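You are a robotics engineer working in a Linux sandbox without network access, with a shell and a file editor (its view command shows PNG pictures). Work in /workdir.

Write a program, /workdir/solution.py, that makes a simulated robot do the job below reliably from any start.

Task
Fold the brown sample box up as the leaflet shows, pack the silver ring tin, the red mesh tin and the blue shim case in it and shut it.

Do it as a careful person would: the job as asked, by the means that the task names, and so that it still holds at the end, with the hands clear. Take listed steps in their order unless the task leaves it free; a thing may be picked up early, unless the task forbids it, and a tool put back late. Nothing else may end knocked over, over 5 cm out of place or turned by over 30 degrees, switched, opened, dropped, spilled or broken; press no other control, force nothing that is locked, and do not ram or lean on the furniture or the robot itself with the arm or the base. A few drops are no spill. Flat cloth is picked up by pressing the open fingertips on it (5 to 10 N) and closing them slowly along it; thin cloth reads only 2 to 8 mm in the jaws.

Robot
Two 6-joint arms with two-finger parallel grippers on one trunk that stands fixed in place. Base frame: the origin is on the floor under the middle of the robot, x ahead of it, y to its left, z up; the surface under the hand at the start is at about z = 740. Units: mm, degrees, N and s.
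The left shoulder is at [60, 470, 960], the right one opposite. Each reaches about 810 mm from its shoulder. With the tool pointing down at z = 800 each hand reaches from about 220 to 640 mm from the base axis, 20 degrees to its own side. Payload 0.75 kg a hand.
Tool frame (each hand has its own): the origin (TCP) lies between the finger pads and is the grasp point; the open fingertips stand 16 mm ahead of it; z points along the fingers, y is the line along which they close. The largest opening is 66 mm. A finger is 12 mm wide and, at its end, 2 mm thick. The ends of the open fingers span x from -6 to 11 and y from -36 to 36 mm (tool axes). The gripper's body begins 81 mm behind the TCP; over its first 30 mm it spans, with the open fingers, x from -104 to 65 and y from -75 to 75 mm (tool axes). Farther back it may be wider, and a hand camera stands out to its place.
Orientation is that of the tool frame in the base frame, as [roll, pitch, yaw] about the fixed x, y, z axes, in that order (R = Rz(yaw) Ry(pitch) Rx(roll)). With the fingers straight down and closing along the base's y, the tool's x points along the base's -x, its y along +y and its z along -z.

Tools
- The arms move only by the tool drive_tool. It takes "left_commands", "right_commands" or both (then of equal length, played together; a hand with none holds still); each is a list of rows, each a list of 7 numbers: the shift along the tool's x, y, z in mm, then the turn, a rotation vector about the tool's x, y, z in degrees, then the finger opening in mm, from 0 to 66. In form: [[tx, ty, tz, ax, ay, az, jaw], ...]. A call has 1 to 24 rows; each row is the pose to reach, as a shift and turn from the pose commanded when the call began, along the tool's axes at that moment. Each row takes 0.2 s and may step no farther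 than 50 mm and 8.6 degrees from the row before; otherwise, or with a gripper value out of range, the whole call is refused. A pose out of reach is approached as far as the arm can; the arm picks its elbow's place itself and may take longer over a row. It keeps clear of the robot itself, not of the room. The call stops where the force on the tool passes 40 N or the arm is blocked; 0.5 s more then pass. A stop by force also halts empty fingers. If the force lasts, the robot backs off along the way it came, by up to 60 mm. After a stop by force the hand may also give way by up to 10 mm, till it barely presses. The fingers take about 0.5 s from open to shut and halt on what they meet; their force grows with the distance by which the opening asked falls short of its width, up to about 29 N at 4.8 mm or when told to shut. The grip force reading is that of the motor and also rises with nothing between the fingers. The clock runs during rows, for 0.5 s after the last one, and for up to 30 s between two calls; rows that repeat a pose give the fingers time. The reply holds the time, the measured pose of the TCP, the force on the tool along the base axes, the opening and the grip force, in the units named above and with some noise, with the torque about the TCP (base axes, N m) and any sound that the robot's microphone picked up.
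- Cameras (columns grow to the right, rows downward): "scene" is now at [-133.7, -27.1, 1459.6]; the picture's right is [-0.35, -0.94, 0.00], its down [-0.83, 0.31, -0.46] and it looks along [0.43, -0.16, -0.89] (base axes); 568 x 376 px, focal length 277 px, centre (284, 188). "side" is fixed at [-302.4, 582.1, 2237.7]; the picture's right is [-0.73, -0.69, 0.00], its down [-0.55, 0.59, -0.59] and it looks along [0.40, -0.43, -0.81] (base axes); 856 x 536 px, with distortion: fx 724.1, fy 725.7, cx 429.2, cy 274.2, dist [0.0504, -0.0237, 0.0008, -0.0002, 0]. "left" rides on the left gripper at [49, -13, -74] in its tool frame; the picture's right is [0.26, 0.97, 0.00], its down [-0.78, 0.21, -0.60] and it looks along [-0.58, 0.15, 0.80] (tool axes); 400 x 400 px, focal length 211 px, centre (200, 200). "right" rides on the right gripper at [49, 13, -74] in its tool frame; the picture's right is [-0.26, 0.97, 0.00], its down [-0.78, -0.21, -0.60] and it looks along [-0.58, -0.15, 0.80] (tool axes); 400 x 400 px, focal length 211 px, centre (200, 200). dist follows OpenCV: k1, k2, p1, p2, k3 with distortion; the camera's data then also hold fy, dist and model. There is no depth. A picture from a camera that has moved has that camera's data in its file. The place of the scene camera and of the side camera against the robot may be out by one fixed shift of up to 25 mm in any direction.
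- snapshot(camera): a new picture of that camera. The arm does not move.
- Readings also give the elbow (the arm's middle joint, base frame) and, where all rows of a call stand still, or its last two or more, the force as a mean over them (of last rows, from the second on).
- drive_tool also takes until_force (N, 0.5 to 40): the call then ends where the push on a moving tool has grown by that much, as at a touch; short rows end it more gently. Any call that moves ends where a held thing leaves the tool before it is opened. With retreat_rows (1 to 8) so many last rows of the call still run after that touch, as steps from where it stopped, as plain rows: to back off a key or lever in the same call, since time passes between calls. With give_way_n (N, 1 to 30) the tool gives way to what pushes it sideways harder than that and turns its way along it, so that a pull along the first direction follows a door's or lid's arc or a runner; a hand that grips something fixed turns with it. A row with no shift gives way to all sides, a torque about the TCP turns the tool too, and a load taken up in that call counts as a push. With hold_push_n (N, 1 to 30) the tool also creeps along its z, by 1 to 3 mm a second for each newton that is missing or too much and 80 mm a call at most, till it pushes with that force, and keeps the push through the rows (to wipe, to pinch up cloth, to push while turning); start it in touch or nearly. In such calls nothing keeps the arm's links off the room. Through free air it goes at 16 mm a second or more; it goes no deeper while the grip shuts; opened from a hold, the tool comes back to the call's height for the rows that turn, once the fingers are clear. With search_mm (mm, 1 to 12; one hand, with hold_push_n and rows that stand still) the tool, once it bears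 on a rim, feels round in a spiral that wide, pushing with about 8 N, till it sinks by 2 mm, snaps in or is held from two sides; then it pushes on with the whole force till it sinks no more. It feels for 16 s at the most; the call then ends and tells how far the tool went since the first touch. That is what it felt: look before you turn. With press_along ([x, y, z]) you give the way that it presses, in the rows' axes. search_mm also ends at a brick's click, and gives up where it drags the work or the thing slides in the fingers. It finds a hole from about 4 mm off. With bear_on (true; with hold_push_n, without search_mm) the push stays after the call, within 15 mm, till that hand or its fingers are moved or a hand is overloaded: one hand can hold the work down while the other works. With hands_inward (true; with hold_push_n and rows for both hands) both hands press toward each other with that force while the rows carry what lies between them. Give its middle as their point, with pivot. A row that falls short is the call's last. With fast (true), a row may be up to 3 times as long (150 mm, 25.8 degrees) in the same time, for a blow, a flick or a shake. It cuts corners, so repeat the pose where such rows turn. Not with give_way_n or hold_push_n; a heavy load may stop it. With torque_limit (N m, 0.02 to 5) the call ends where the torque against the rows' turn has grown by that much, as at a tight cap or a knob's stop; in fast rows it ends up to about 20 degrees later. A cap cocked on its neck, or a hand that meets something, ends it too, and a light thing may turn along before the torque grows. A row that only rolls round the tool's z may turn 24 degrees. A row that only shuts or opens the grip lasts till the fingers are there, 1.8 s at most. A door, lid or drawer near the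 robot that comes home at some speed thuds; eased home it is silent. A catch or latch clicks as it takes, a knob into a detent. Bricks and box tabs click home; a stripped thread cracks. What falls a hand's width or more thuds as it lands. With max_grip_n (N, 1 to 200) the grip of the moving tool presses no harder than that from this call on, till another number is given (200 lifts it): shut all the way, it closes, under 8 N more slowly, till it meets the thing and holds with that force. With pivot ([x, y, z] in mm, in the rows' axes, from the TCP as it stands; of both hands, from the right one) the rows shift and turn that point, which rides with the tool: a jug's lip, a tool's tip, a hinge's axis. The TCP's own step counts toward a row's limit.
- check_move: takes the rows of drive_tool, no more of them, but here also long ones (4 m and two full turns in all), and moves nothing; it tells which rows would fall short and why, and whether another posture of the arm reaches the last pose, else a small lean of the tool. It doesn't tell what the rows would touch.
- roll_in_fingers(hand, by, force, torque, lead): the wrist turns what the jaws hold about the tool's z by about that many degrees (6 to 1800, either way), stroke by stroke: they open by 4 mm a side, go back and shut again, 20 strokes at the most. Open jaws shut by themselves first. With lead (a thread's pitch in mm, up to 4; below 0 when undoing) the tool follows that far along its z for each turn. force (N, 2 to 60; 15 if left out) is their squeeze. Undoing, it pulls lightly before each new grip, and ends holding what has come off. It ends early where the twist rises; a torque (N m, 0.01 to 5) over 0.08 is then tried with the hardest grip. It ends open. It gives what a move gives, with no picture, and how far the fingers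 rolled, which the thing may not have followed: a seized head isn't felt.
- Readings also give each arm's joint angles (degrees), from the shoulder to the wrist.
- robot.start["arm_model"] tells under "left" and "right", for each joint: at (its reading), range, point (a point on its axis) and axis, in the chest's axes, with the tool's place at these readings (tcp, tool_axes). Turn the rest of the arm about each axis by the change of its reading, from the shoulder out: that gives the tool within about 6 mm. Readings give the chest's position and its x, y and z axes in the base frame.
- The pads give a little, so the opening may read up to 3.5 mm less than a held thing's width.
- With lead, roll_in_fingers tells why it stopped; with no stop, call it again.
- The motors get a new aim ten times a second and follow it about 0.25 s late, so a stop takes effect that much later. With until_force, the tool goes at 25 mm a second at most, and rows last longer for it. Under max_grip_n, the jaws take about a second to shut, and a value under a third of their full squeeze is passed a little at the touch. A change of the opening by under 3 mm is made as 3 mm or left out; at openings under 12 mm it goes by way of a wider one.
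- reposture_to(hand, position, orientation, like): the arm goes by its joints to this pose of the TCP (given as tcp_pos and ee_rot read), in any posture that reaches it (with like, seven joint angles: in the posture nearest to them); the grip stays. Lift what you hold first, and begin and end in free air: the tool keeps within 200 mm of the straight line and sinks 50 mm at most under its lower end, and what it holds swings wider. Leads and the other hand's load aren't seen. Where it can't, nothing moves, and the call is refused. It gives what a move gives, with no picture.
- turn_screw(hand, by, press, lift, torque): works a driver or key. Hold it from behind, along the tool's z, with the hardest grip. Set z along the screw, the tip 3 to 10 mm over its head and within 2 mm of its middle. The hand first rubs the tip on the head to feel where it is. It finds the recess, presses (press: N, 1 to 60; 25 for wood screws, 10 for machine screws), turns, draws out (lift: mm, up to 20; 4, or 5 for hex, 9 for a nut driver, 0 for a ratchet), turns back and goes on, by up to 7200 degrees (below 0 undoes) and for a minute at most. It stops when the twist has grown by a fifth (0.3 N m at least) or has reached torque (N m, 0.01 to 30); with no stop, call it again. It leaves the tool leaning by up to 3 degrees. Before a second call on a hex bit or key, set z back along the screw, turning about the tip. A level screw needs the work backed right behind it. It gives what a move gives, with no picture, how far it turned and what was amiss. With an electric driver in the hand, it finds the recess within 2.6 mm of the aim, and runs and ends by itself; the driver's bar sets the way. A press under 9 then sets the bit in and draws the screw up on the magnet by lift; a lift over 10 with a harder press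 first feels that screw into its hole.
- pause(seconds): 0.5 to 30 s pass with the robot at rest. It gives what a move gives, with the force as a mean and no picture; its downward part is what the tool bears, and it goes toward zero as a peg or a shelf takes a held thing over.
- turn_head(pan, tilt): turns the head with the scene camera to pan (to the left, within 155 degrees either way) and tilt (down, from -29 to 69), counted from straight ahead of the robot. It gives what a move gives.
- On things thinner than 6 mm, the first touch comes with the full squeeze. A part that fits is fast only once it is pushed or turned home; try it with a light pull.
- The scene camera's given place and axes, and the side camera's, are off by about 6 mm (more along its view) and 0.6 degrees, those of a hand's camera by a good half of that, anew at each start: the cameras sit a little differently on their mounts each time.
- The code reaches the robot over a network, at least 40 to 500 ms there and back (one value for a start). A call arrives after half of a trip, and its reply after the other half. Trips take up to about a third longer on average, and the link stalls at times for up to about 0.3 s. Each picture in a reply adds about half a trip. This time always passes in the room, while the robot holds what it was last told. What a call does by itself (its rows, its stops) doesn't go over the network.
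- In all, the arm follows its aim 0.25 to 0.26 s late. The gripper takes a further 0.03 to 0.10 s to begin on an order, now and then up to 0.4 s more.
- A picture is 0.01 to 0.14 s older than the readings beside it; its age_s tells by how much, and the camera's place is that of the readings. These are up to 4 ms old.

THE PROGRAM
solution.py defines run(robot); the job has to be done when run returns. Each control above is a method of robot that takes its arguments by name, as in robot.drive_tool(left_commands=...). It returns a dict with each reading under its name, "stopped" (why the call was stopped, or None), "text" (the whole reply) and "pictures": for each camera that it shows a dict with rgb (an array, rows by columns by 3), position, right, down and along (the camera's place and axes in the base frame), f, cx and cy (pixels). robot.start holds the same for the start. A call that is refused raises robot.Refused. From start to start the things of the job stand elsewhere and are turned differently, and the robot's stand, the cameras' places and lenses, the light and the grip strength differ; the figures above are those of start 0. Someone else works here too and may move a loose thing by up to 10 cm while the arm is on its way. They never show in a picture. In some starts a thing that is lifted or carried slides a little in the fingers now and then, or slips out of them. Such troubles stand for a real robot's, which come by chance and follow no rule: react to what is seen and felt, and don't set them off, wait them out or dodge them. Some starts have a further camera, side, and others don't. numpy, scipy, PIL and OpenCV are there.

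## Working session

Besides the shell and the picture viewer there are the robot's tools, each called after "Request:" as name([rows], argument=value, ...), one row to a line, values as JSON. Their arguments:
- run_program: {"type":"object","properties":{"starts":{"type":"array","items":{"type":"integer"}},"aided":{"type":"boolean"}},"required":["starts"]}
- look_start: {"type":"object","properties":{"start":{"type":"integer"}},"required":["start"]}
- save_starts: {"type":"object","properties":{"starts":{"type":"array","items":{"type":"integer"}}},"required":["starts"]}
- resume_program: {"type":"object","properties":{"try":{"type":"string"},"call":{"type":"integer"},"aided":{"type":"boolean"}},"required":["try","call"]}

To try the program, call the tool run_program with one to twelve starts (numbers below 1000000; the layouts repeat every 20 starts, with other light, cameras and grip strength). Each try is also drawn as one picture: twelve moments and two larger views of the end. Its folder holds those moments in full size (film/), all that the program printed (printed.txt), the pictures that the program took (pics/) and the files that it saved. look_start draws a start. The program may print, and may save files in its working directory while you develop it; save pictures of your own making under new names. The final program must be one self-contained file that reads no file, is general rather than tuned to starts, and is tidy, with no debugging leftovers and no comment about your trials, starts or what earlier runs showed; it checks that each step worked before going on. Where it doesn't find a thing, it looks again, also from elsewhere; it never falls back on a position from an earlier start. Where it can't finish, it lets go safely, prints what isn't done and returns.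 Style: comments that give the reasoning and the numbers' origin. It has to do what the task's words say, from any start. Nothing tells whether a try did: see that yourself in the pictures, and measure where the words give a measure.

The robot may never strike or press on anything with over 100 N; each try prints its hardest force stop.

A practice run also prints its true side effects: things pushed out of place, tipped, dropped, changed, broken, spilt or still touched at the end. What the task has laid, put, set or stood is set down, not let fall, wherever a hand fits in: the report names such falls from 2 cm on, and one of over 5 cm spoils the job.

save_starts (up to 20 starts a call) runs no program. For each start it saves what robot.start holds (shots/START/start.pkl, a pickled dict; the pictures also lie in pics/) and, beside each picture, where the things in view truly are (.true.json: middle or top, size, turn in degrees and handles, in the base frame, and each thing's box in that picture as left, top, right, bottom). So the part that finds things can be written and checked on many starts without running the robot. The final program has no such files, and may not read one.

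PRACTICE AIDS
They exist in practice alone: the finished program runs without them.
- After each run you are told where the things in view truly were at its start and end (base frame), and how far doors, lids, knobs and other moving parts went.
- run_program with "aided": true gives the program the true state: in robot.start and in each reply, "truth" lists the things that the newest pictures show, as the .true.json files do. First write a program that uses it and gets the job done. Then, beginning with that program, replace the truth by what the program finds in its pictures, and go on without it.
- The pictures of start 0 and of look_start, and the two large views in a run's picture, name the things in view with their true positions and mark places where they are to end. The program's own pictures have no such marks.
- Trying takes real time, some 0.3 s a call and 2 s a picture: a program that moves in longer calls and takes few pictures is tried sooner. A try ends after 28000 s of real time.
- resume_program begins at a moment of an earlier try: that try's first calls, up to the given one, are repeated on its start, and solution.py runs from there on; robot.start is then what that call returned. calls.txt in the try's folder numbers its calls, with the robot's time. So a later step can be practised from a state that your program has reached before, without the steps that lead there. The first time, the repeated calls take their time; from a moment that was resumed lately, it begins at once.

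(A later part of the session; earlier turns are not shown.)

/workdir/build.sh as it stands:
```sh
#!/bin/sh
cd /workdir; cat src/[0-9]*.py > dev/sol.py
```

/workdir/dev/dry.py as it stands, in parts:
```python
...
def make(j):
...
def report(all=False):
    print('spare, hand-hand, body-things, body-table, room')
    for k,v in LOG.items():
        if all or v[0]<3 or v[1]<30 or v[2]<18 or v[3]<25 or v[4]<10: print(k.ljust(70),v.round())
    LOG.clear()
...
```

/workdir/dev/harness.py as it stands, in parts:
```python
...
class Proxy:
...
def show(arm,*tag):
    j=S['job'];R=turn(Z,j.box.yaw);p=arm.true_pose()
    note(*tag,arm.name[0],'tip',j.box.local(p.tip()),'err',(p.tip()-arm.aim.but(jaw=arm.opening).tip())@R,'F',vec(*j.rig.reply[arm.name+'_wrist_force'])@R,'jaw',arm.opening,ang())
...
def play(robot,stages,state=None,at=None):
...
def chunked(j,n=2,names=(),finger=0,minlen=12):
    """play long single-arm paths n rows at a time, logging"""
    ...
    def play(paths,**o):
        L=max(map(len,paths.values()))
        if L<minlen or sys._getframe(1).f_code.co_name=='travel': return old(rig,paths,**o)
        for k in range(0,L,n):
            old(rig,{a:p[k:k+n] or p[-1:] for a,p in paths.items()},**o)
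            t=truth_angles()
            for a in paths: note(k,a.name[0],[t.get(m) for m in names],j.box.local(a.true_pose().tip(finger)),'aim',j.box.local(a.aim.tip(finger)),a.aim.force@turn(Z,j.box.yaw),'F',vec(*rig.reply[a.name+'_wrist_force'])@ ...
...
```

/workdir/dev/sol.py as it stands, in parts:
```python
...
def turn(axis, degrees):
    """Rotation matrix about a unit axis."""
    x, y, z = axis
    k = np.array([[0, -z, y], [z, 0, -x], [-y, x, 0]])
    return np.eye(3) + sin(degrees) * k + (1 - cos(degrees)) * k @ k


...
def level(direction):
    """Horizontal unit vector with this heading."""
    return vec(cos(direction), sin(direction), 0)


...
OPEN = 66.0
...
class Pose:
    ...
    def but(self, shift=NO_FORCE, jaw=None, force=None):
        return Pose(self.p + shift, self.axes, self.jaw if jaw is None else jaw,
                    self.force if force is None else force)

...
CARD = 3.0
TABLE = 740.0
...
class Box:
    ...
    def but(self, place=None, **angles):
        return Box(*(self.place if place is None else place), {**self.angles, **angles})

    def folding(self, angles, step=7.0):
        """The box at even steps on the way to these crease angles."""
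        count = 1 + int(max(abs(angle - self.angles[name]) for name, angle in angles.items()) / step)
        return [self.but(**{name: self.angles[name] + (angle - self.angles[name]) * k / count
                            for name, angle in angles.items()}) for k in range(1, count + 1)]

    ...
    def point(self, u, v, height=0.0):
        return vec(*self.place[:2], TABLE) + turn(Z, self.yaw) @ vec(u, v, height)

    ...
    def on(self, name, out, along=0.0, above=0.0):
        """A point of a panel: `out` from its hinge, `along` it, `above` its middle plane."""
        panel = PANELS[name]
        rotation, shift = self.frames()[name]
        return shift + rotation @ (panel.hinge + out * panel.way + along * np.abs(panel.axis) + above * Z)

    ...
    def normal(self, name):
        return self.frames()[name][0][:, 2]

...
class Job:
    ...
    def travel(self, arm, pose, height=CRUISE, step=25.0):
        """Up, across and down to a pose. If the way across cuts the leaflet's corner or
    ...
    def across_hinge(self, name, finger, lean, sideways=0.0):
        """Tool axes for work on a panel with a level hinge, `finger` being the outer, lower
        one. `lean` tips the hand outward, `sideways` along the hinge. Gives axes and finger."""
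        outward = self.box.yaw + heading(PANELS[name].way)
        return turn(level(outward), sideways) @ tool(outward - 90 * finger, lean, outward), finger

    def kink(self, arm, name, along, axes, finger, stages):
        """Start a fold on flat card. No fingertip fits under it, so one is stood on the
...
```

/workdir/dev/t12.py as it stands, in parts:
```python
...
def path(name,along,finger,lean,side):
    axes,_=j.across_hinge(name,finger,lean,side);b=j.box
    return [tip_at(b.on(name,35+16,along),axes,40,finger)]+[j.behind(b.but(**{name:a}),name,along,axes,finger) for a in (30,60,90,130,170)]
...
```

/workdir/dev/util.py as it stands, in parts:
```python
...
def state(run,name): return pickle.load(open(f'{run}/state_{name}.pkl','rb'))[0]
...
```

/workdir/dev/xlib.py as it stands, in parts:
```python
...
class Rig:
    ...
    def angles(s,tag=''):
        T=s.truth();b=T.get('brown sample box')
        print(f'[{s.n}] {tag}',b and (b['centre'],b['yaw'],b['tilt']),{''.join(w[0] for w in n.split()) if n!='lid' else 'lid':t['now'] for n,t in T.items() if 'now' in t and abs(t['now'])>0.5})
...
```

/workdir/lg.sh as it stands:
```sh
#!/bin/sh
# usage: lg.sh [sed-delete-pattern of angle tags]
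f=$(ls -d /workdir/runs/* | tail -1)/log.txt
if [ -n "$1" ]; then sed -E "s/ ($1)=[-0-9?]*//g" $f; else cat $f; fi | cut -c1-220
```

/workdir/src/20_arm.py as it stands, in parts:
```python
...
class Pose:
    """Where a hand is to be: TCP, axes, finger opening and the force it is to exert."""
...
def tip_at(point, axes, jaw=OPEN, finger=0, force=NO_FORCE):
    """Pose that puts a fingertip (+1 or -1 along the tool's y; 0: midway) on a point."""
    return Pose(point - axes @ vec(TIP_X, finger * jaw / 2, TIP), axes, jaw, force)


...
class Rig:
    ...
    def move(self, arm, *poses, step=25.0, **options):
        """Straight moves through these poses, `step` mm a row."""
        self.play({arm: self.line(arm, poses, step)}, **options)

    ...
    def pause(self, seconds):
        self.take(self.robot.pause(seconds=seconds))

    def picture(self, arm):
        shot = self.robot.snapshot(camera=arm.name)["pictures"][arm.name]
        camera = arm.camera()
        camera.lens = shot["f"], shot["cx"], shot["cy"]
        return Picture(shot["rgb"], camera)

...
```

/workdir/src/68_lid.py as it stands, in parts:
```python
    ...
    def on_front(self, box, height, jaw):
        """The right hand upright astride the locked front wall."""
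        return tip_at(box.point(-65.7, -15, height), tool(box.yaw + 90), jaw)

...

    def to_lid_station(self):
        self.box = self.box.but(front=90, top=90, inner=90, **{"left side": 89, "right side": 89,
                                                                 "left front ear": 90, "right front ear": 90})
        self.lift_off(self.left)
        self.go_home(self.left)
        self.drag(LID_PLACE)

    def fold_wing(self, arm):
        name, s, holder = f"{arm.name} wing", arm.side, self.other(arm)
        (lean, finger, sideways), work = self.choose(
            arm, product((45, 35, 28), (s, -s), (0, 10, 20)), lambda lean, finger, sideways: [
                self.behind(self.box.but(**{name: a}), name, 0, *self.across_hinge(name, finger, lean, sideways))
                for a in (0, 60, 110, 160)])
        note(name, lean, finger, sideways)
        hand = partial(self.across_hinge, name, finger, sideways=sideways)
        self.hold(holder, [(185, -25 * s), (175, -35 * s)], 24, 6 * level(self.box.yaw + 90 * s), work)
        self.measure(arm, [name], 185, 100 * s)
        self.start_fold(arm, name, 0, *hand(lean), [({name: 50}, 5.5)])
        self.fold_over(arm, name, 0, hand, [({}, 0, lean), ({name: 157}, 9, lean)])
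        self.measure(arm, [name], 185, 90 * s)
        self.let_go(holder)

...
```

Request:
resume_program(try="runs/042_start0", call=331, aided=true)

```text
start 0: the program ran to its end; ended at 1016 s after 19 calls; force stops 0; side effects: sample box lid is still touched; picture: runs/045_start0/film.png
truly, at the start (base frame, mm): brown sample box middle [336.0, -141.0, 741.0], turned -76.0 degrees; silver ring tin middle [269.0, 116.0, 749.0], turned -93.0 degrees; brown sample box inside top [338.0, -141.0, 743.0], turned -76.0 degrees; red mesh tin middle [301.0, -361.0, 749.0], turned -104.0 degrees; blue shim case middle [430.0, 79.0, 749.0], turned -66.0 degrees; brown sample box left back ear middle [398.0, -10.0, 741.0], turned to 0.0 degrees (shut 90.0, open 0.0); brown sample box left side middle [310.0, -31.0, 741.0], turned to 0.0 degrees (shut 90.0, open 0.0); brown sample box left lid wing middle [486.0, 1.0, 741.0], turned to 0.0 degrees (shut 90.0, open 0.0); brown sample box left front ear middle [220.0, -53.0, 741.0], turned to -0.0 degrees (shut 90.0, open 0.0); brown sample box back wall middle [425.0, -120.0, 741.0], turned to -0.0 degrees (shut 90.0, open 0.0); brown sample box right side middle [363.0, -251.0, 741.0], turned to 0.0 degrees (shut 90.0, open 0.0); brown sample box right back ear middle [450.0, -230.0, 741.0], turned to 0.0 degrees (shut 90.0, open 0.0); brown sample box lid middle [508.0, -100.0, 741.0], turned to -0.0 degrees (shut 90.0, open 0.0); brown sample box right front ear middle [272.0, -273.0, 741.0], turned to -0.0 degrees (shut 90.0, open 0.0); brown sample box front wall middle [248.0, -162.0, 741.0], turned to -0.0 degrees (shut 90.0, open 0.0); brown sample box wall top middle [224.0,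 -168.0, 741.0], turned to -0.0 degrees (shut 90.0, open 0.0)
truly, at the end (base frame, mm): brown sample box middle [299.0, -30.0, 742.0], turned -81.0 degrees; silver ring tin middle [255.0, 152.0, 749.0], turned -48.0 degrees; brown sample box inside top [301.0, -30.0, 743.0], turned -81.0 degrees; red mesh tin middle [301.0, -361.0, 749.0], turned -104.0 degrees; blue shim case middle [345.0, 144.0, 749.0], turned -91.0 degrees; brown sample box lid middle [473.0, -2.0, 741.0], turned to 0.0 degrees (shut 90.0, open 0.0); brown sample box right lid wing middle [492.0, -104.0, 741.0], turned to 0.0 degrees (shut 90.0, open 0.0); brown sample box left lid wing middle [459.0, 100.0, 742.0], turned to 0.1 degrees (shut 90.0, open 0.0); brown sample box lid flap middle [553.0, 11.0, 741.0], turned to 0.1 degrees (shut 90.0, open 0.0); brown sample box back wall middle [389.0, -16.0, 741.0], turned to -0.0 degrees (shut 90.0, open 0.0); brown sample box left back ear middle [355.0, 47.0, 763.0], turned to 84.1 degrees (shut 90.0, open 0.0); brown sample box right back ear middle [377.0, -86.0, 763.0], turned to 84.0 degrees (shut 90.0, open 0.0); brown sample box left side middle [284.0, 60.0, 763.0], turned to 89.1 degrees (shut 90.0, open 0.0); brown sample box right side middle [314.0, -121.0, 763.0], turned to 89.1 degrees (shut 90.0, open 0.0); brown sample box wall top middle [234.0, -41.0, 785.0], turned to 89.6 degrees (shut 90.0, open 0.0); brown sample box front wall middle [230.0, -42.0, 763.0], turned to 89.3 degrees (shut 90.0, open 0.0)
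truly, parts that move: brown sample box left back ear turns from 90 (shut) to 0 (open) degrees: 0 at the start, 0 to 84.1 on the way, 84.1 at the end; brown sample box left side turns from 90 (shut) to 0 (open) degrees: 0 at the start, 0 to 89.1 on the way, 89.1 at the end; brown sample box left lid wing turns from 90 (shut) to 0 (open) degrees: 0 at the start, 0 to 0.1 on the way, 0.1 at the end; brown sample box left front ear turns from 90 (shut) to 0 (open) degrees: -0 at the start, -0 to -0 on the way, -0 at the end; brown sample box back wall turns from 90 (shut) to 0 (open) degrees: -0 at the start, -0.1 to -0 on the way, -0 at the end; brown sample box right side turns from 90 (shut) to 0 (open) degrees: 0 at the start, 0 to 89.1 on the way, 89.1 at the end; brown sample box right back ear turns from 90 (shut) to 0 (open) degrees: 0 at the start, 0 to 84 on the way, 84 at the end; brown sample box lid turns from 90 (shut) to 0 (open) degrees: -0 at the start, -0 to 0.1 on the way, 0 at the end
```

```bash
cd /workdir && ./lg.sh 'lbe|rbe|lfe|rfe|ls|rs|front|top|inner' | tail -60
```

```text
[333] bench r tip [ 184.4 -111.7   12.1] err [-0.6 -1.4  1.5] F [-12.2  -4.    6.8] jaw 40.9 T[299, -31, 742] 9 t0
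[334] 0 r [0.0] [ 184.6 -128.4    0.5] aim [ 185.  -121.7    0.5] [-0.   2.8 -5. ] F [-10.2 -10.1  14.4] 40.9
[335] 2 r [0.0] [ 185.5 -127.1    0.5] aim [ 185.  -121.7    0.5] [-0.   5.6 -5. ] F [ -9.9 -11.2  11.8] 41.2
[336] 4 r [0.0] [ 185.2 -122.3    0.6] aim [ 185.  -121.7    0.5] [ 0.   8.4 -5. ] F [ -3.8 -11.4  11.8] 41.2
[337] 6 r [0.0] [ 185.1 -121.6    0.6] aim [ 185.  -121.7    0.5] [-0.  11.9 -5. ] F [ -9.2 -15.9   8.7] 39.9
[338] 8 r [0.0] [ 185.  -121.6    0.7] aim [ 185.  -121.7    0.5] [ 0. 14. -5.] F [ -4.  -16.8   8.8] 40.0
[339] 10 r [0.0] [ 185.  -121.6    0.7] aim [ 185.  -121.7    0.5] [ 0. 14. -1.] F [ -9.6 -17.9   4.4] 40.7
[340] 12 r [0.1] [ 185.  -121.7    0.6] aim [ 185.  -121.7    2. ] [ 0.  14.   0.5] F [  1.1 -13.6  -2.4] 40.6
[341] 14 r [1.6] [ 184.6 -121.6    1.6] aim [ 185.  -121.5    4.2] [ 0.  14.2  1.2] F [  3.1 -13.2  -5.9] 40.6
[342] 16 r [6.3] [ 184.3 -121.4    4.6] aim [ 185.  -121.1    6.9] [ 0.  14.6  2. ] F [  9.8 -11.8  -6.1] 41.0
[343] 18 r [8.7] [ 184.2 -121.     5.5] aim [ 185.  -120.3   10.1] [ 0.  15.   1.4] F [  2.6 -14.3  -6. ] 41.0
[344] 20 r [0.0] [157.9 -73.5  13.4] aim [ 185.  -119.1   13.7] [-0.  15.  -0.3] F [-1.1  1.7 -5.4] 38.9
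[345] 22 r [0.0] [151.5 -62.5  16.2] aim [ 185.  -117.2   17.5] [ 0.  14.9 -2.1] F [-1.5 -0.7 -4.2] 38.9
[346] 24 r [0.0] [151.8 -63.8  16.9] aim [ 185.  -114.6   21.5] [-0.  14.5 -4.1] F [-2.3 -0.2 -4.5] 38.9
[347] 26 r [0.0] [151.6 -64.8  17.6] aim [ 185.  -111.3   25.3] [-0.  13.7 -6.1] F [-1.3 -1.8 -4.3] 38.9
[348] 28 r [0.0] [152.5 -64.8  18.1] aim [ 185.  -109.3   27.1] [ 0.  13.2 -7.2] F [ 3.3  0.9 -3.8] 38.9
[348] kinked r tip [151.4 -48.9  29.3] err [-33.6  44.   -9.2] F [ 3.3  0.9 -3.8] jaw 38.9 T[299, -30, 742] 9 t0
[350] let go r tip [ 182.9 -121.2   32.9] err [-2.1 -0.9 -5.6] F [12.1  4.5 -5.5] jaw 38.9 T[299, -30, 742] 9 t0
[350] === saved exp call 350 t 1015.8 T[299, -30, 742] 9 t0
```

```bash
cd /workdir && cat > solution.py <<'E'
import sys; sys.path.insert(0,'/workdir/dev')
from harness import *
def exp(j):
    sol.EDGE_PUSH=20
    j.rig.move(j.left,j.left.aim.but(force=-30*Z+10*level(j.box.yaw-90)));show(j.left)
    chunked(j,2,['right wing'],-1)
    j.kink(j.right,'right wing',0,*j.across_hinge('right wing',-1,35),[({'right wing':50},7)])
def run(robot): play(robot,[exp],'/workdir/runs/042_start0/state_held.pkl')
E
```

```text
(no output)
```

Request:
resume_program(try="runs/042_start0", call=331, aided=true)

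```text
start 0: the program ran to its end; ended at 1001 s after 10 calls; force stops 0; side effects: sample box lid is still touched; sample box right dust is still touched; picture: runs/046_start0/film.png
truly, at the start (base frame, mm): brown sample box middle [336.0, -141.0, 741.0], turned -76.0 degrees; silver ring tin middle [269.0, 116.0, 749.0], turned -93.0 degrees; brown sample box inside top [338.0, -141.0, 743.0], turned -76.0 degrees; red mesh tin middle [301.0, -361.0, 749.0], turned -104.0 degrees; blue shim case middle [430.0, 79.0, 749.0], turned -66.0 degrees; brown sample box left back ear middle [398.0, -10.0, 741.0], turned to 0.0 degrees (shut 90.0, open 0.0); brown sample box left side middle [310.0, -31.0, 741.0], turned to 0.0 degrees (shut 90.0, open 0.0); brown sample box left lid wing middle [486.0, 1.0, 741.0], turned to 0.0 degrees (shut 90.0, open 0.0); brown sample box left front ear middle [220.0, -53.0, 741.0], turned to -0.0 degrees (shut 90.0, open 0.0); brown sample box back wall middle [425.0, -120.0, 741.0], turned to -0.0 degrees (shut 90.0, open 0.0); brown sample box right side middle [363.0, -251.0, 741.0], turned to 0.0 degrees (shut 90.0, open 0.0); brown sample box right back ear middle [450.0, -230.0, 741.0], turned to 0.0 degrees (shut 90.0, open 0.0); brown sample box lid middle [508.0, -100.0, 741.0], turned to -0.0 degrees (shut 90.0, open 0.0); brown sample box right front ear middle [272.0, -273.0, 741.0], turned to -0.0 degrees (shut 90.0, open 0.0); brown sample box front wall middle [248.0, -162.0, 741.0], turned to -0.0 degrees (shut 90.0, open 0.0); brown sample box wall top middle [224.0, -168.0, 741.0], turned to -0.0 degrees (shut 90.0, open 0.0)
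truly, at the end (base frame, mm): brown sample box middle [300.0, -31.0, 742.0], turned -81.0 degrees; silver ring tin middle [255.0, 152.0, 749.0], turned -48.0 degrees; brown sample box inside top [301.0, -31.0, 743.0], turned -81.0 degrees; red mesh tin middle [301.0, -361.0, 749.0], turned -104.0 degrees; blue shim case middle [345.0, 144.0, 749.0], turned -91.0 degrees; brown sample box right lid wing middle [493.0, -104.0, 742.0], turned to 0.1 degrees (shut 90.0, open 0.0); brown sample box lid middle [474.0, -2.0, 741.0], turned to 0.0 degrees (shut 90.0, open 0.0); brown sample box left lid wing middle [460.0, 100.0, 742.0], turned to 0.1 degrees (shut 90.0, open 0.0); brown sample box lid flap middle [554.0, 11.0, 742.0], turned to 0.1 degrees (shut 90.0, open 0.0); brown sample box back wall middle [389.0, -16.0, 742.0], turned to -0.0 degrees (shut 90.0, open 0.0); brown sample box left back ear middle [356.0, 47.0, 763.0], turned to 84.1 degrees (shut 90.0, open 0.0); brown sample box right back ear middle [378.0, -87.0, 763.0], turned to 84.0 degrees (shut 90.0, open 0.0); brown sample box right side middle [315.0, -122.0, 763.0], turned to 89.1 degrees (shut 90.0, open 0.0); brown sample box left side middle [285.0, 60.0, 763.0], turned to 89.1 degrees (shut 90.0, open 0.0); brown sample box wall top middle [235.0, -42.0, 785.0], turned to 89.6 degrees (shut 90.0, open 0.0); brown sample box front wall middle [231.0, -42.0, 763.0], turned to 89.3 degrees (shut 90.0, open 0.0)
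truly, parts that move: brown sample box left back ear turns from 90 (shut) to 0 (open) degrees: 0 at the start, 0 to 84.1 on the way, 84.1 at the end; brown sample box left side turns from 90 (shut) to 0 (open) degrees: 0 at the start, 0 to 89.1 on the way, 89.1 at the end; brown sample box left lid wing turns from 90 (shut) to 0 (open) degrees: 0 at the start, 0 to 0.1 on the way, 0.1 at the end; brown sample box left front ear turns from 90 (shut) to 0 (open) degrees: -0 at the start, -0 to -0 on the way, -0 at the end; brown sample box back wall turns from 90 (shut) to 0 (open) degrees: -0 at the start, -0 to -0 on the way, -0 at the end; brown sample box right side turns from 90 (shut) to 0 (open) degrees: 0 at the start, 0 to 89.1 on the way, 89.1 at the end; brown sample box right back ear turns from 90 (shut) to 0 (open) degrees: 0 at the start, 0 to 84 on the way, 84 at the end; brown sample box lid turns from 90 (shut) to 0 (open) degrees: -0 at the start, -0 to -0 on the way, 0 at the end
```

```bash
cd /workdir && ./lg.sh 'lbe|rbe|lfe|rfe|ls|rs|front|top|inner' | tail -60
```

```text
[332] l tip [182.6  25.2   3.3] err [-2.7 -0.6 -0.6] F [ 3.4  7.5 26.9] jaw 0.0 T[299, -31, 742] 9 t0
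[336] bench r tip [ 184.9 -110.5   12. ] err [-0.1 -0.2  1.4] F [-9.9 -3.3  5.2] jaw 40.9 T[299, -31, 742] 9 t0
[337] 0 r [0.0] [ 186.  -126.4    0.4] aim [ 185.  -121.7    0.2] [-0.  4. -5.] F [-8.4 -8.  11.4] 41.0
[338] 2 r [0.0] [ 185.8 -121.9    0.6] aim [ 185.  -121.7    0.2] [-0.  8. -5.] F [ -6.4 -10.4   9.2] 41.4
[339] 4 r [0.0] [ 185.7 -121.6    0.7] aim [ 185.  -121.7    0.2] [-0. 12. -5.] F [ -6.9 -16.    8.5] 40.2
[340] 6 r [0.0] [ 185.6 -121.8    0.8] aim [ 185.  -121.7    0.2] [-0. 17. -5.] F [ -3.9 -19.1   8.6] 40.5
[341]   !! drive_tool ['stopped in row 2 (right hand): the arm was blocked (hand on something outside); the commanded pose is now the measured one']
[341] Traceback (most recent call last):
  File "/workdir/dev/harness.py", line 63, in play
    if callable(st): st(j);save(st.__name__)
                     ~~^^^
  File "solution.py", line 7, in exp
    j.kink(j.right,'right wing',0,*j.across_hinge('right wing',-1,35),[({'right wing':50},7)])
    ~~~~~~^^^^^^^^^^^^^^^^^^^^^^^^^^^^^^^^^^^^^^^^^^^^^^^^^^^^^^^^^^^^^^^^^^^^^^^^^^^^^^^^^^^^
  File "/workdir/dev/sol.py", line 1273, in kink
    rig.play({arm: path})
    ~~~~~~~~^^^^^^^^^^^^^
  File "/workdir/dev/harness.py", line 75, in play
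    old(rig,{a:p[k:k+n] or p[-1:] for a,p in paths.items()},**o)
    ~~~^^^^^^^^^^^^^^^^^^^^^^^^^^^^^^^^^^^^^^^^^^^^^^^^^^^^^^^^^
  File "/workdir/dev/sol.py", line 322, in play
    raise Stopped(self.reply["stopped"])
sol.Stopped: stopped in row 2 (right hand): the arm was blocked (hand on something outside); the commanded pose is now the measured one

[341] T[300, -31, 742] 9 t0
```

```bash
cd /workdir
python3 - <<'E'
s=open('/workdir/src/68_lid.py').read()
b=s.index("    def fold_wing")
s=s[:b]+'''    def astride_lid(self, arm, box, edge, newtons=0.0):
        """Open fingers astride the lid's side edge, `edge` from its middle, the outer one behind
        it. Near the bench the hand has to come from above; higher up it comes from the side."""
        s, raised = arm.side, box.angles["back"] + box.angles["lid"]
        flat, finger = self.across_hinge(f"{arm.name} wing", s, np.interp(raised, (15, 55), (45, 72)))
        axes = turn(level(box.yaw - 90), raised) @ flat
        tip = box.on("lid", 85, s * edge, -CARD / 2) + 17 * axes[:, 2]
        tip[2] = max(tip[2], TABLE + 3)
        return tip_at(tip, axes, OPEN, finger, newtons * box.normal("lid"))

    def grip_tray(self):
        self.travel(self.right, self.on_front(self.box, 26, 40), step=12)
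        self.rig.move(self.right, *[self.right.aim.but(jaw=0)] * 2, max_grip_n=22)

    def crease_back(self, angle=90, seconds=0.5):
        rig, arm, box = self.rig, self.left, self.box
        self.grip_tray()
        upright, edge, tilt = self.right.aim, box.point(-70.5, 0), turn(level(box.yaw - 90), 10)
        rig.move(self.right, Pose(edge + tilt @ (upright.p - edge), tilt @ upright.axes, 0), step=3)
        rig.picture(self.right);show(self.right, "tilted")
        under = self.astride_lid(arm, box.but(back=6), 121.7)
        self.travel(arm, under.but(45 * level(box.yaw + 90) + 25 * Z))
        rig.move(arm, under.but(22 * level(box.yaw + 90)), under, step=10)
        rig.picture(arm);show(arm, "under")
        rig.move(self.right, upright.but(force=-3 * Z), step=3)
        show(arm, "lowered")
        ups = box.but(back=6).folding({"back": angle, "lid": 7}, 5)
        rig.move(arm, *[self.astride_lid(arm, b, 121.7, min(k / 2, 2.2)) for k, b in enumerate(ups)])
        show(arm, "raised")
        rig.pause(seconds)
        show(arm, "raised")
        downs = [self.astride_lid(arm, b, 121.7) for b in ups[-1].folding({"back": angle / 3, "lid": 0}, 6)]
        rig.move(arm, *downs, downs[-1].but(-60 * downs[-1].axes[:, 2]))
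        show(arm, "released")

'''+s[b:]
open('/workdir/src/68_lid.py','w').write(s)
E
./build.sh; cat > dev/t13.py <<'E'
from dry import *
j=state('runs/042_start0','to_lid_station');make(j)
j.crease_back();report(True)
E
python3 dev/t13.py
```

```text
spare, hand-hand, body-things, body-table, room
grip_tray>travel r                                                     [ 33.  93.  68. 112.   0.]
grip_tray r                                                            [ 33. 152.  68. 112.  10.]
 r                                                                     [ 33. 154.  68. 106.   0.]
travel l                                                               [ 24. 131.  78.  64.  30.]
 l                                                                     [-18.  27.  39.  39.   0.]
```

```bash
cd /workdir && ls src dev && wc -l src/*
```

```text
dev:
__pycache__
ba.py
ba007.pkl
dry.py
fing.py
fit007.pkl
harness.py
kin1.pkl
kin1.py
kin2.py
outline.py
sag.py
sol.py
t1.py
t10.py
t10v.py
t11.py
t12.py
t13.py
t2.py
t3.py
t4.py
t5.py
t6.py
t7.py
t8.py
t9.py
util.py
xlib.py

src:
10_geometry.py
20_arm.py
30_box.py
40_vision.py
50_items.py
60_job.py
62_items.py
64_hold.py
66_fold.py
68_lid.py
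   88 src/10_geometry.py
  296 src/20_arm.py
  140 src/30_box.py
  220 src/40_vision.py
   90 src/50_items.py
  139 src/60_job.py
  181 src/62_items.py
   85 src/64_hold.py
  274 src/66_fold.py
   84 src/68_lid.py
 1597 total
```

```bash
cd /workdir && cat src/10_geometry.py src/20_arm.py
```

```text
import re
import sys
from functools import partial
from itertools import product

import cv2
import numpy as np
from scipy.ndimage import map_coordinates
from scipy.spatial import cKDTree
from scipy.spatial.transform import Rotation


class Trouble(Exception):
    """A step could not be done or did not take."""


class Stopped(Trouble):
    """The robot ended a move early."""


# ---------------------------------------------------------------- geometry

def vec(*values):
    return np.array(values, float)


X, Y, Z = np.eye(3)
NO_FORCE = np.zeros(3)


def unit(v):
    return v / np.linalg.norm(v, axis=-1, keepdims=True)


def cos(degrees):
    return np.cos(np.radians(degrees))


def sin(degrees):
    return np.sin(np.radians(degrees))


def wrap(angle, period=360.0):
    return (angle + period / 2) % period - period / 2


def turn(axis, degrees):
    """Rotation matrix about a unit axis."""
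    x, y, z = axis
    k = np.array([[0, -z, y], [z, 0, -x], [-y, x, 0]])
    return np.eye(3) + sin(degrees) * k + (1 - cos(degrees)) * k @ k


def from_rotvec(degrees):
    return Rotation.from_rotvec(degrees, degrees=True).as_matrix()


def to_rotvec(matrix):
    return Rotation.from_matrix(matrix).as_rotvec(degrees=True)


def heading(v):
    return np.degrees(np.arctan2(v[1], v[0]))


def level(direction):
    """Horizontal unit vector with this heading."""
    return vec(cos(direction), sin(direction), 0)


def tool(yaw, lean=0.0, toward=0.0):
    """Fingers down, the camera looking along heading `yaw`; then the wrist is
    leant over by `lean` toward the heading `toward`."""
    return turn(level(toward + 90), lean) @ turn(Z, yaw) @ np.diag([-1.0, 1.0, -1.0])


def gauss_newton(residuals, start, rounds, weights=None):
    """Small least-squares solver; also gives the information matrix."""
    x = np.array(start, float)
    for _ in range(rounds):
        error = residuals(x)
        slope = np.array([(residuals(x + 1e-3 * d) - error) / 1e-3 for d in np.eye(len(x))]).T
        w = np.ones(len(error)) if weights is None else weights(error)
        information = slope.T @ (slope * w[:, None])
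        x -= np.linalg.solve(information, slope.T @ (w * error))
    return x, information


# ---------------------------------------------------------------- the arms

# Link lengths and the upper arm's crank angle, from the robot's arm model.
UPPER_ARM, FOREARM, HAND, CRANK = 305.9, 300.0, 199.8, 11.31
TIP = 16.0          # the fingertips stand this far ahead of the TCP
TIP_X = 3.5         # middle of the 10 mm wide fingertip, along the tool's x
OPEN = 66.0
# The joints are springs with friction. Stiffness (N m/rad), the lag that
# friction causes (degrees) and the sag (degrees per N m of weight) were
# identified from commanded against read joint angles.
STIFFNESS = vec(75, 265, 227, 78, 37, 10.4)
FRICTION_LAG = vec(0.24, 0.62, 0.46, 0.1, 0.08, 0.21)
SAG = vec(0, 0.147, 0.157, 0.3, 0.3, 0)


class Pose:
    """Where a hand is to be: TCP, axes, finger opening and the force it is to exert."""

    def __init__(self, p, axes, jaw=OPEN, force=NO_FORCE):
        self.p, self.axes, self.jaw, self.force = np.array(p, float), axes, jaw, force

    def but(self, shift=NO_FORCE, jaw=None, force=None):
        return Pose(self.p + shift, self.axes, self.jaw if jaw is None else jaw,
                    self.force if force is None else force)

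    def at_height(self, z):
        return self.but(Z * (z - self.p[2]), force=NO_FORCE)

    def tip(self, finger=0):
        return self.p + self.axes @ vec(TIP_X, finger * self.jaw / 2, TIP)


def tip_at(point, axes, jaw=OPEN, finger=0, force=NO_FORCE):
    """Pose that puts a fingertip (+1 or -1 along the tool's y; 0: midway) on a point."""
    return Pose(point - axes @ vec(TIP_X, finger * jaw / 2, TIP), axes, jaw, force)


class Arm:
    """Kinematics, calibration and command bookkeeping of one arm."""

    def __init__(self, name):
        self.name = name
        self.side = 1 if name == "left" else -1
        self.shoulder = vec(60, 470 * self.side, 960)
        self.offset = np.zeros(6)       # true minus read joint angles
        self.mount = np.zeros(6)        # the camera's shift and turn on its mount
        self.going = np.zeros(6)        # which way each joint last moved
        self.trim = np.zeros(6)         # correction learnt from the readings
        self.aim = self.joints = self.commanded = self.read = self.opening = None

    def forward(self, q):
        """TCP, tool axes and each joint's (point, axis)."""
        waist = turn(Z, q[0])
        elbow = self.shoulder + UPPER_ARM * waist @ vec(sin(q[1] + CRANK), 0, cos(q[1] + CRANK))
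        fore = waist @ turn(Y, q[1] + q[2] - 90)
        wrist = elbow + FOREARM * fore[:, 0]
        rolled = fore @ turn(X, q[3])
        hand = rolled @ turn(Y, q[4]) @ turn(X, q[5])
        axes = np.stack([-hand[:, 2], hand[:, 1], hand[:, 0]], 1)
        links = [(self.shoulder, Z), (self.shoulder, waist[:, 1]), (elbow, waist[:, 1]),
                 (wrist, fore[:, 0]), (wrist, rolled[:, 1]), (wrist, hand[:, 0])]
        return wrist + HAND * axes[:, 2], axes, links

    def inverse(self, p, axes):
        w = p - HAND * axes[:, 2] - self.shoulder
        d = min(np.linalg.norm(w), UPPER_ARM + FOREARM - 1e-6)
        rise = np.degrees(np.arctan2(w[2], np.hypot(w[0], w[1])))
        upper, lower = (np.degrees(np.arccos((a * a + d * d - b * b) / (2 * a * d)))
                        for a, b in ((UPPER_ARM, FOREARM), (FOREARM, UPPER_ARM)))
        shoulder, slope = 90 - rise - upper - CRANK, lower - rise
        fore = turn(Z, heading(w)) @ turn(Y, slope)
        z = fore.T @ axes[:, 2]
        roll, pitch = heading([-z[2], z[1]]), np.degrees(np.arccos(np.clip(z[0], -1, 1)))
        x = (fore @ turn(X, roll) @ turn(Y, pitch)).T @ axes[:, 0]
        return vec(heading(w), shoulder, slope + 90 - shoulder, roll, pitch, heading([-x[2], x[1]]))

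    def bulk(self, pose):
        """Points over the hand and the forearm."""
        links = self.forward(self.inverse(pose.p, pose.axes))[2]
        middle = np.linspace(links[2][0], links[3][0], 10)
        return np.vstack([hand_points(pose)] + [middle + 32 * side for side in (X, -X, Y, -Y, Z, -Z)])

    def weight_torque(self, q):
        """Torque of the links' weight on each joint (N m)."""
        _, axes, links = self.forward(q)
        elbow, wrist = links[2][0], links[3][0]
        masses = ((self.shoulder + 0.7 * (elbow - self.shoulder), 0.8, 2),
                  (elbow + 0.55 * (wrist - elbow), 0.73, 3), (wrist + 120 * axes[:, 2], 0.85, 6))
        torque = np.zeros(6)
        for centre, kg, borne_by in masses:
            for j, (point, axis) in enumerate(links[:borne_by]):
                lever = (centre - point) / 1000
                torque[j] += 9.81 * kg * (lever[0] * axis[1] - lever[1] * axis[0])
        return torque

    def reading_for(self, pose):
        """The joint readings at which the hand truly has this pose."""
        return self.inverse(pose.p, pose.axes) - self.offset

    def spare(self, pose):
        """Degrees left to the nearest joint limit, stretched elbow or straight wrist."""
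        q = self.reading_for(pose)
        return min(68 - q[1], q[2] - 36, 172 - q[2], 150 - abs(q[3]), q[4] - 8, 122 - q[4], 168 - abs(q[5]))

    def true_pose(self, read=None, offset=None):
        read = self.read if read is None else read
        offset = self.offset if offset is None else offset
        p, axes, _ = self.forward(read + offset)
        return Pose(p, axes, self.opening)

    def command_for(self, pose):
        """Next command: leads the aim by the sag, the friction's lag and the spring
        travel that the wanted force needs."""
        q = self.reading_for(pose)
        self.going = np.clip(self.going + (q - self.joints) / 0.15, -1, 1)
        self.trim = self.trim * np.exp(-np.abs(q - self.joints).max() / 12)
        self.joints = q
        tip = pose.tip()
        push = [np.cross(axis, tip - point) @ pose.force / 1000 for point, axis in self.forward(q)[2]]
        lead = -SAG * self.weight_torque(q) + FRICTION_LAG * self.going + np.degrees(push / STIFFNESS)
        return self.forward(q + lead + self.trim)[:2]

    def between(self, start, end, step):
        """Evenly spaced poses on the straight way to `end`, within the limits of a row."""
        spin = to_rotvec(start.axes.T @ end.axes)
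        swing = np.abs(self.reading_for(end) - self.reading_for(start)).max()
        count = 1 + int(max(np.linalg.norm(end.p - start.p) / step, np.linalg.norm(spin) / 6.5, swing / 12,
                            np.linalg.norm(end.force - start.force) / 3))
        return [Pose(start.p + (end.p - start.p) * f, start.axes @ from_rotvec(spin * f), end.jaw,
                     start.force + (end.force - start.force) * f) for f in np.arange(1, count + 1) / count]

    def swing(self, start, end):
        """Poses along the way by the joints, which never winds the wrist the wrong way round."""
        a, b = (self.inverse(pose.p, pose.axes) for pose in (start, end))
        count = 1 + int(max(np.abs(b - a).max() / 5, np.linalg.norm(end.p - start.p) / 30))
        return [Pose(*self.forward(a + (b - a) * f)[:2], end.jaw) for f in np.arange(1, count + 1) / count]

    def camera(self, pose=None, mount=None):
        """The hand camera for a true tool pose; its nominal mount is the task's."""
        pose = self.true_pose() if pose is None else pose
        mount = self.mount if mount is None else mount
        s = self.side
        axes = np.array([[0.2562 * s, -0.7757, -0.5769], [0.9666, 0.2056 * s, 0.1526 * s], [0, -0.5968, 0.8024]])
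        return Camera(pose.p + pose.axes @ (vec(48.7, -12.8 * s, -73.8) + mount[:3]),
                      pose.axes @ from_rotvec(mount[3:]) @ axes)


def finger_points(pose, fingers=(1, -1)):
    """Points along the four edges of the tapering fingers, which toe in by 5 degrees."""
    back = np.r_[0:40:2.0, 40:85:8.0]
    edges = [np.stack([x + flare * back, s * (pose.jaw / 2 + y + taper * back), TIP - back], 1)
             for s in fingers for x, flare in ((-1.6, -0.34), (8.5, 0.2)) for y, taper in ((0, 0.09), (2, 0.38))]
    return pose.p + np.vstack(edges) @ pose.axes.T


# Rail, the bracket on one side of it, the camera on the other, and the wrist (tool axes).
BODY = np.vstack([np.stack(np.meshgrid(*[np.linspace(a, b, 2 + int((b - a) / 18)) for a, b in block]), -1).reshape(-1, 3)
                  for block in (((-35, 30), (-75, 75), (-115, -81)), ((-104, -35), (-25, 25), (-135, -81)),
                                ((35, 65), (-28, 28), (-100, -70)), ((-35, 35), (-35, 35), (-225, -115)))])


def hand_points(pose):
    return np.vstack([finger_points(pose), pose.p + BODY @ pose.axes.T])


def gap(points, others):
    return cKDTree(points).query(others)[0].min()


def room_margin(arm, pose):
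    """How far the hand and forearm keep off the robot's own overhanging base plate, the
    wall behind the bench and the corner of the bench where the leaflet leans."""
    x, y, z = arm.bulk(pose).T
    plate = np.maximum(x - 178, z - 845)
    leaflet = np.max([y + 305, 410 + 0.3 * (z - TABLE) - x, z - 1005], 0)
    return np.min([plate, leaflet, 740 - x])


def clear_of_room(arm, pose, margin):
    return room_margin(arm, pose) > margin


class Rig:
    """Both arms on the robot: turns true poses into drive_tool rows."""

    def __init__(self, robot):
        self.robot = robot
        self.left, self.right = self.arms = Arm("left"), Arm("right")
        self.clicks = 0
        self.take(robot.start)
        for arm in self.arms:
            self.restart(arm)

    def take(self, reply):
        self.reply = reply
        self.clicks += (reply.get("heard") or "").count("click")
        for arm in self.arms:
            axes = Rotation.from_euler("xyz", reply[arm.name + "_ee_rot"], degrees=True).as_matrix()
            arm.read = arm.inverse(vec(*reply[arm.name + "_tcp_pos"]), axes)
            arm.opening = reply[arm.name + "_opening"]

    def restart(self, arm):
        """After a stop both arms go slack where they are: each is then commanded to its
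        measured pose, plus the lead that keeps it from sagging."""
        jaw = arm.opening if arm.aim is None else arm.aim.jaw
        arm.aim = arm.true_pose().but(jaw=min(jaw, OPEN))
        arm.joints, arm.commanded = arm.read, arm.forward(arm.read - SAG * arm.weight_torque(arm.read))[:2]

    def pin(self, arm, pose):
        """Go to a pose given outright, so that the commanded pose is known exactly."""
        p, axes = arm.command_for(pose)
        self.take(self.robot.reposture_to(
            hand=arm.name, position=p.tolist(),
            orientation=Rotation.from_matrix(axes).as_euler("xyz", degrees=True).tolist()))
        arm.aim, arm.commanded = pose.but(jaw=arm.aim.jaw), (p, axes)

    def play(self, paths, resumes=5, **options):
        """Play one pose a row, for one or both arms. The robot also stops when card that it
        took to be held slides between the fingers; up to `resumes` times the move then goes on."""
        for arm, path in paths.items():
            if min(map(arm.spare, path)) < -4:
                raise Trouble(f"a pose is out of the {arm.name} arm's reach")
        length = max(map(len, paths.values()))
        paths = {arm: path + path[-1:] * (length - len(path)) for arm, path in paths.items()}
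        for first in range(0, length, 24):
            rows = {arm.name + "_commands": self.rows(arm, path[first:first + 24]) for arm, path in paths.items()}
            self.take(self.robot.drive_tool(**rows, **options))
            if self.reply["stopped"]:
                waiting = {arm: arm.aim for arm in self.arms if arm not in paths}
                for arm in self.arms:
                    self.restart(arm)
                slid = re.search(r"row (\d+).*left the tool", self.reply["stopped"])
                if not (slid and resumes):
                    raise Stopped(self.reply["stopped"])
                for arm, pose in waiting.items():
                    self.move(arm, pose)
                k = min(first + int(slid[1]), length) - 1
                return self.play({arm: arm.between(arm.aim, path[k], 10) + path[k + 1:] for arm, path in paths.items()},
                                 resumes - 1, **options)

    @staticmethod
    def rows(arm, path):
        rows, (p0, axes0) = [], arm.commanded
        for arm.aim in path:
            p, axes = arm.commanded = arm.command_for(arm.aim)
            rows.append([*(axes0.T @ (p - p0)).tolist(), *to_rotvec(axes0.T @ axes).tolist(),
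                         float(np.clip(arm.aim.jaw, 0, OPEN))])
        return rows

    @staticmethod
    def line(arm, poses, step, start=None):
        path, last = [], start or arm.aim
        for pose in poses:
            path += arm.between(last, pose, step)
            last = pose
        return path

    def move(self, arm, *poses, step=25.0, **options):
        """Straight moves through these poses, `step` mm a row."""
        self.play({arm: self.line(arm, poses, step)}, **options)

    def settle(self, arm, tolerance=1.2):
        """In free air: correct the command if the readings show the hand off its aim. A joint
        that fell short is led farther; one that ran past is turned round against its friction."""
        for _ in range(2):
            if np.linalg.norm(arm.true_pose().tip() - arm.aim.but(jaw=arm.opening).tip()) < tolerance:
                return
            error = arm.joints - arm.read
            error[np.abs(error) < 0.1] = 0
            arm.trim = arm.trim + np.where(error * arm.going > 0, 0.7 * error, 0) * (1, 1, 1, 0.4, 1, 0.4)
            arm.going = np.where(error != 0, np.sign(error), arm.going)
            self.play({arm: [arm.aim] * 2})

    def home_in(self, arm, tolerance=1.5):
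        """Against a springy load: lead the joints by what they fall short of their aim."""
        for _ in range(2):
            if np.linalg.norm(arm.true_pose().tip() - arm.aim.but(jaw=arm.opening).tip()) < tolerance:
                return
            arm.trim = arm.trim + np.clip(0.8 * (arm.joints - arm.read), -1, 1) * (1, 1, 1, 0.4, 1, 0)
            self.play({arm: [arm.aim] * 2})

    def pause(self, seconds):
        self.take(self.robot.pause(seconds=seconds))

    def picture(self, arm):
        shot = self.robot.snapshot(camera=arm.name)["pictures"][arm.name]
        camera = arm.camera()
        camera.lens = shot["f"], shot["cx"], shot["cy"]
        return Picture(shot["rgb"], camera)

    def overview(self):
        shot = self.robot.snapshot(camera="scene")["pictures"]["scene"]
        axes = np.stack([shot["right"], shot["down"], shot["along"]], 1)
        return Picture(shot["rgb"], Camera(vec(*shot["position"]), axes, (shot["f"], shot["cx"], shot["cy"])))
```

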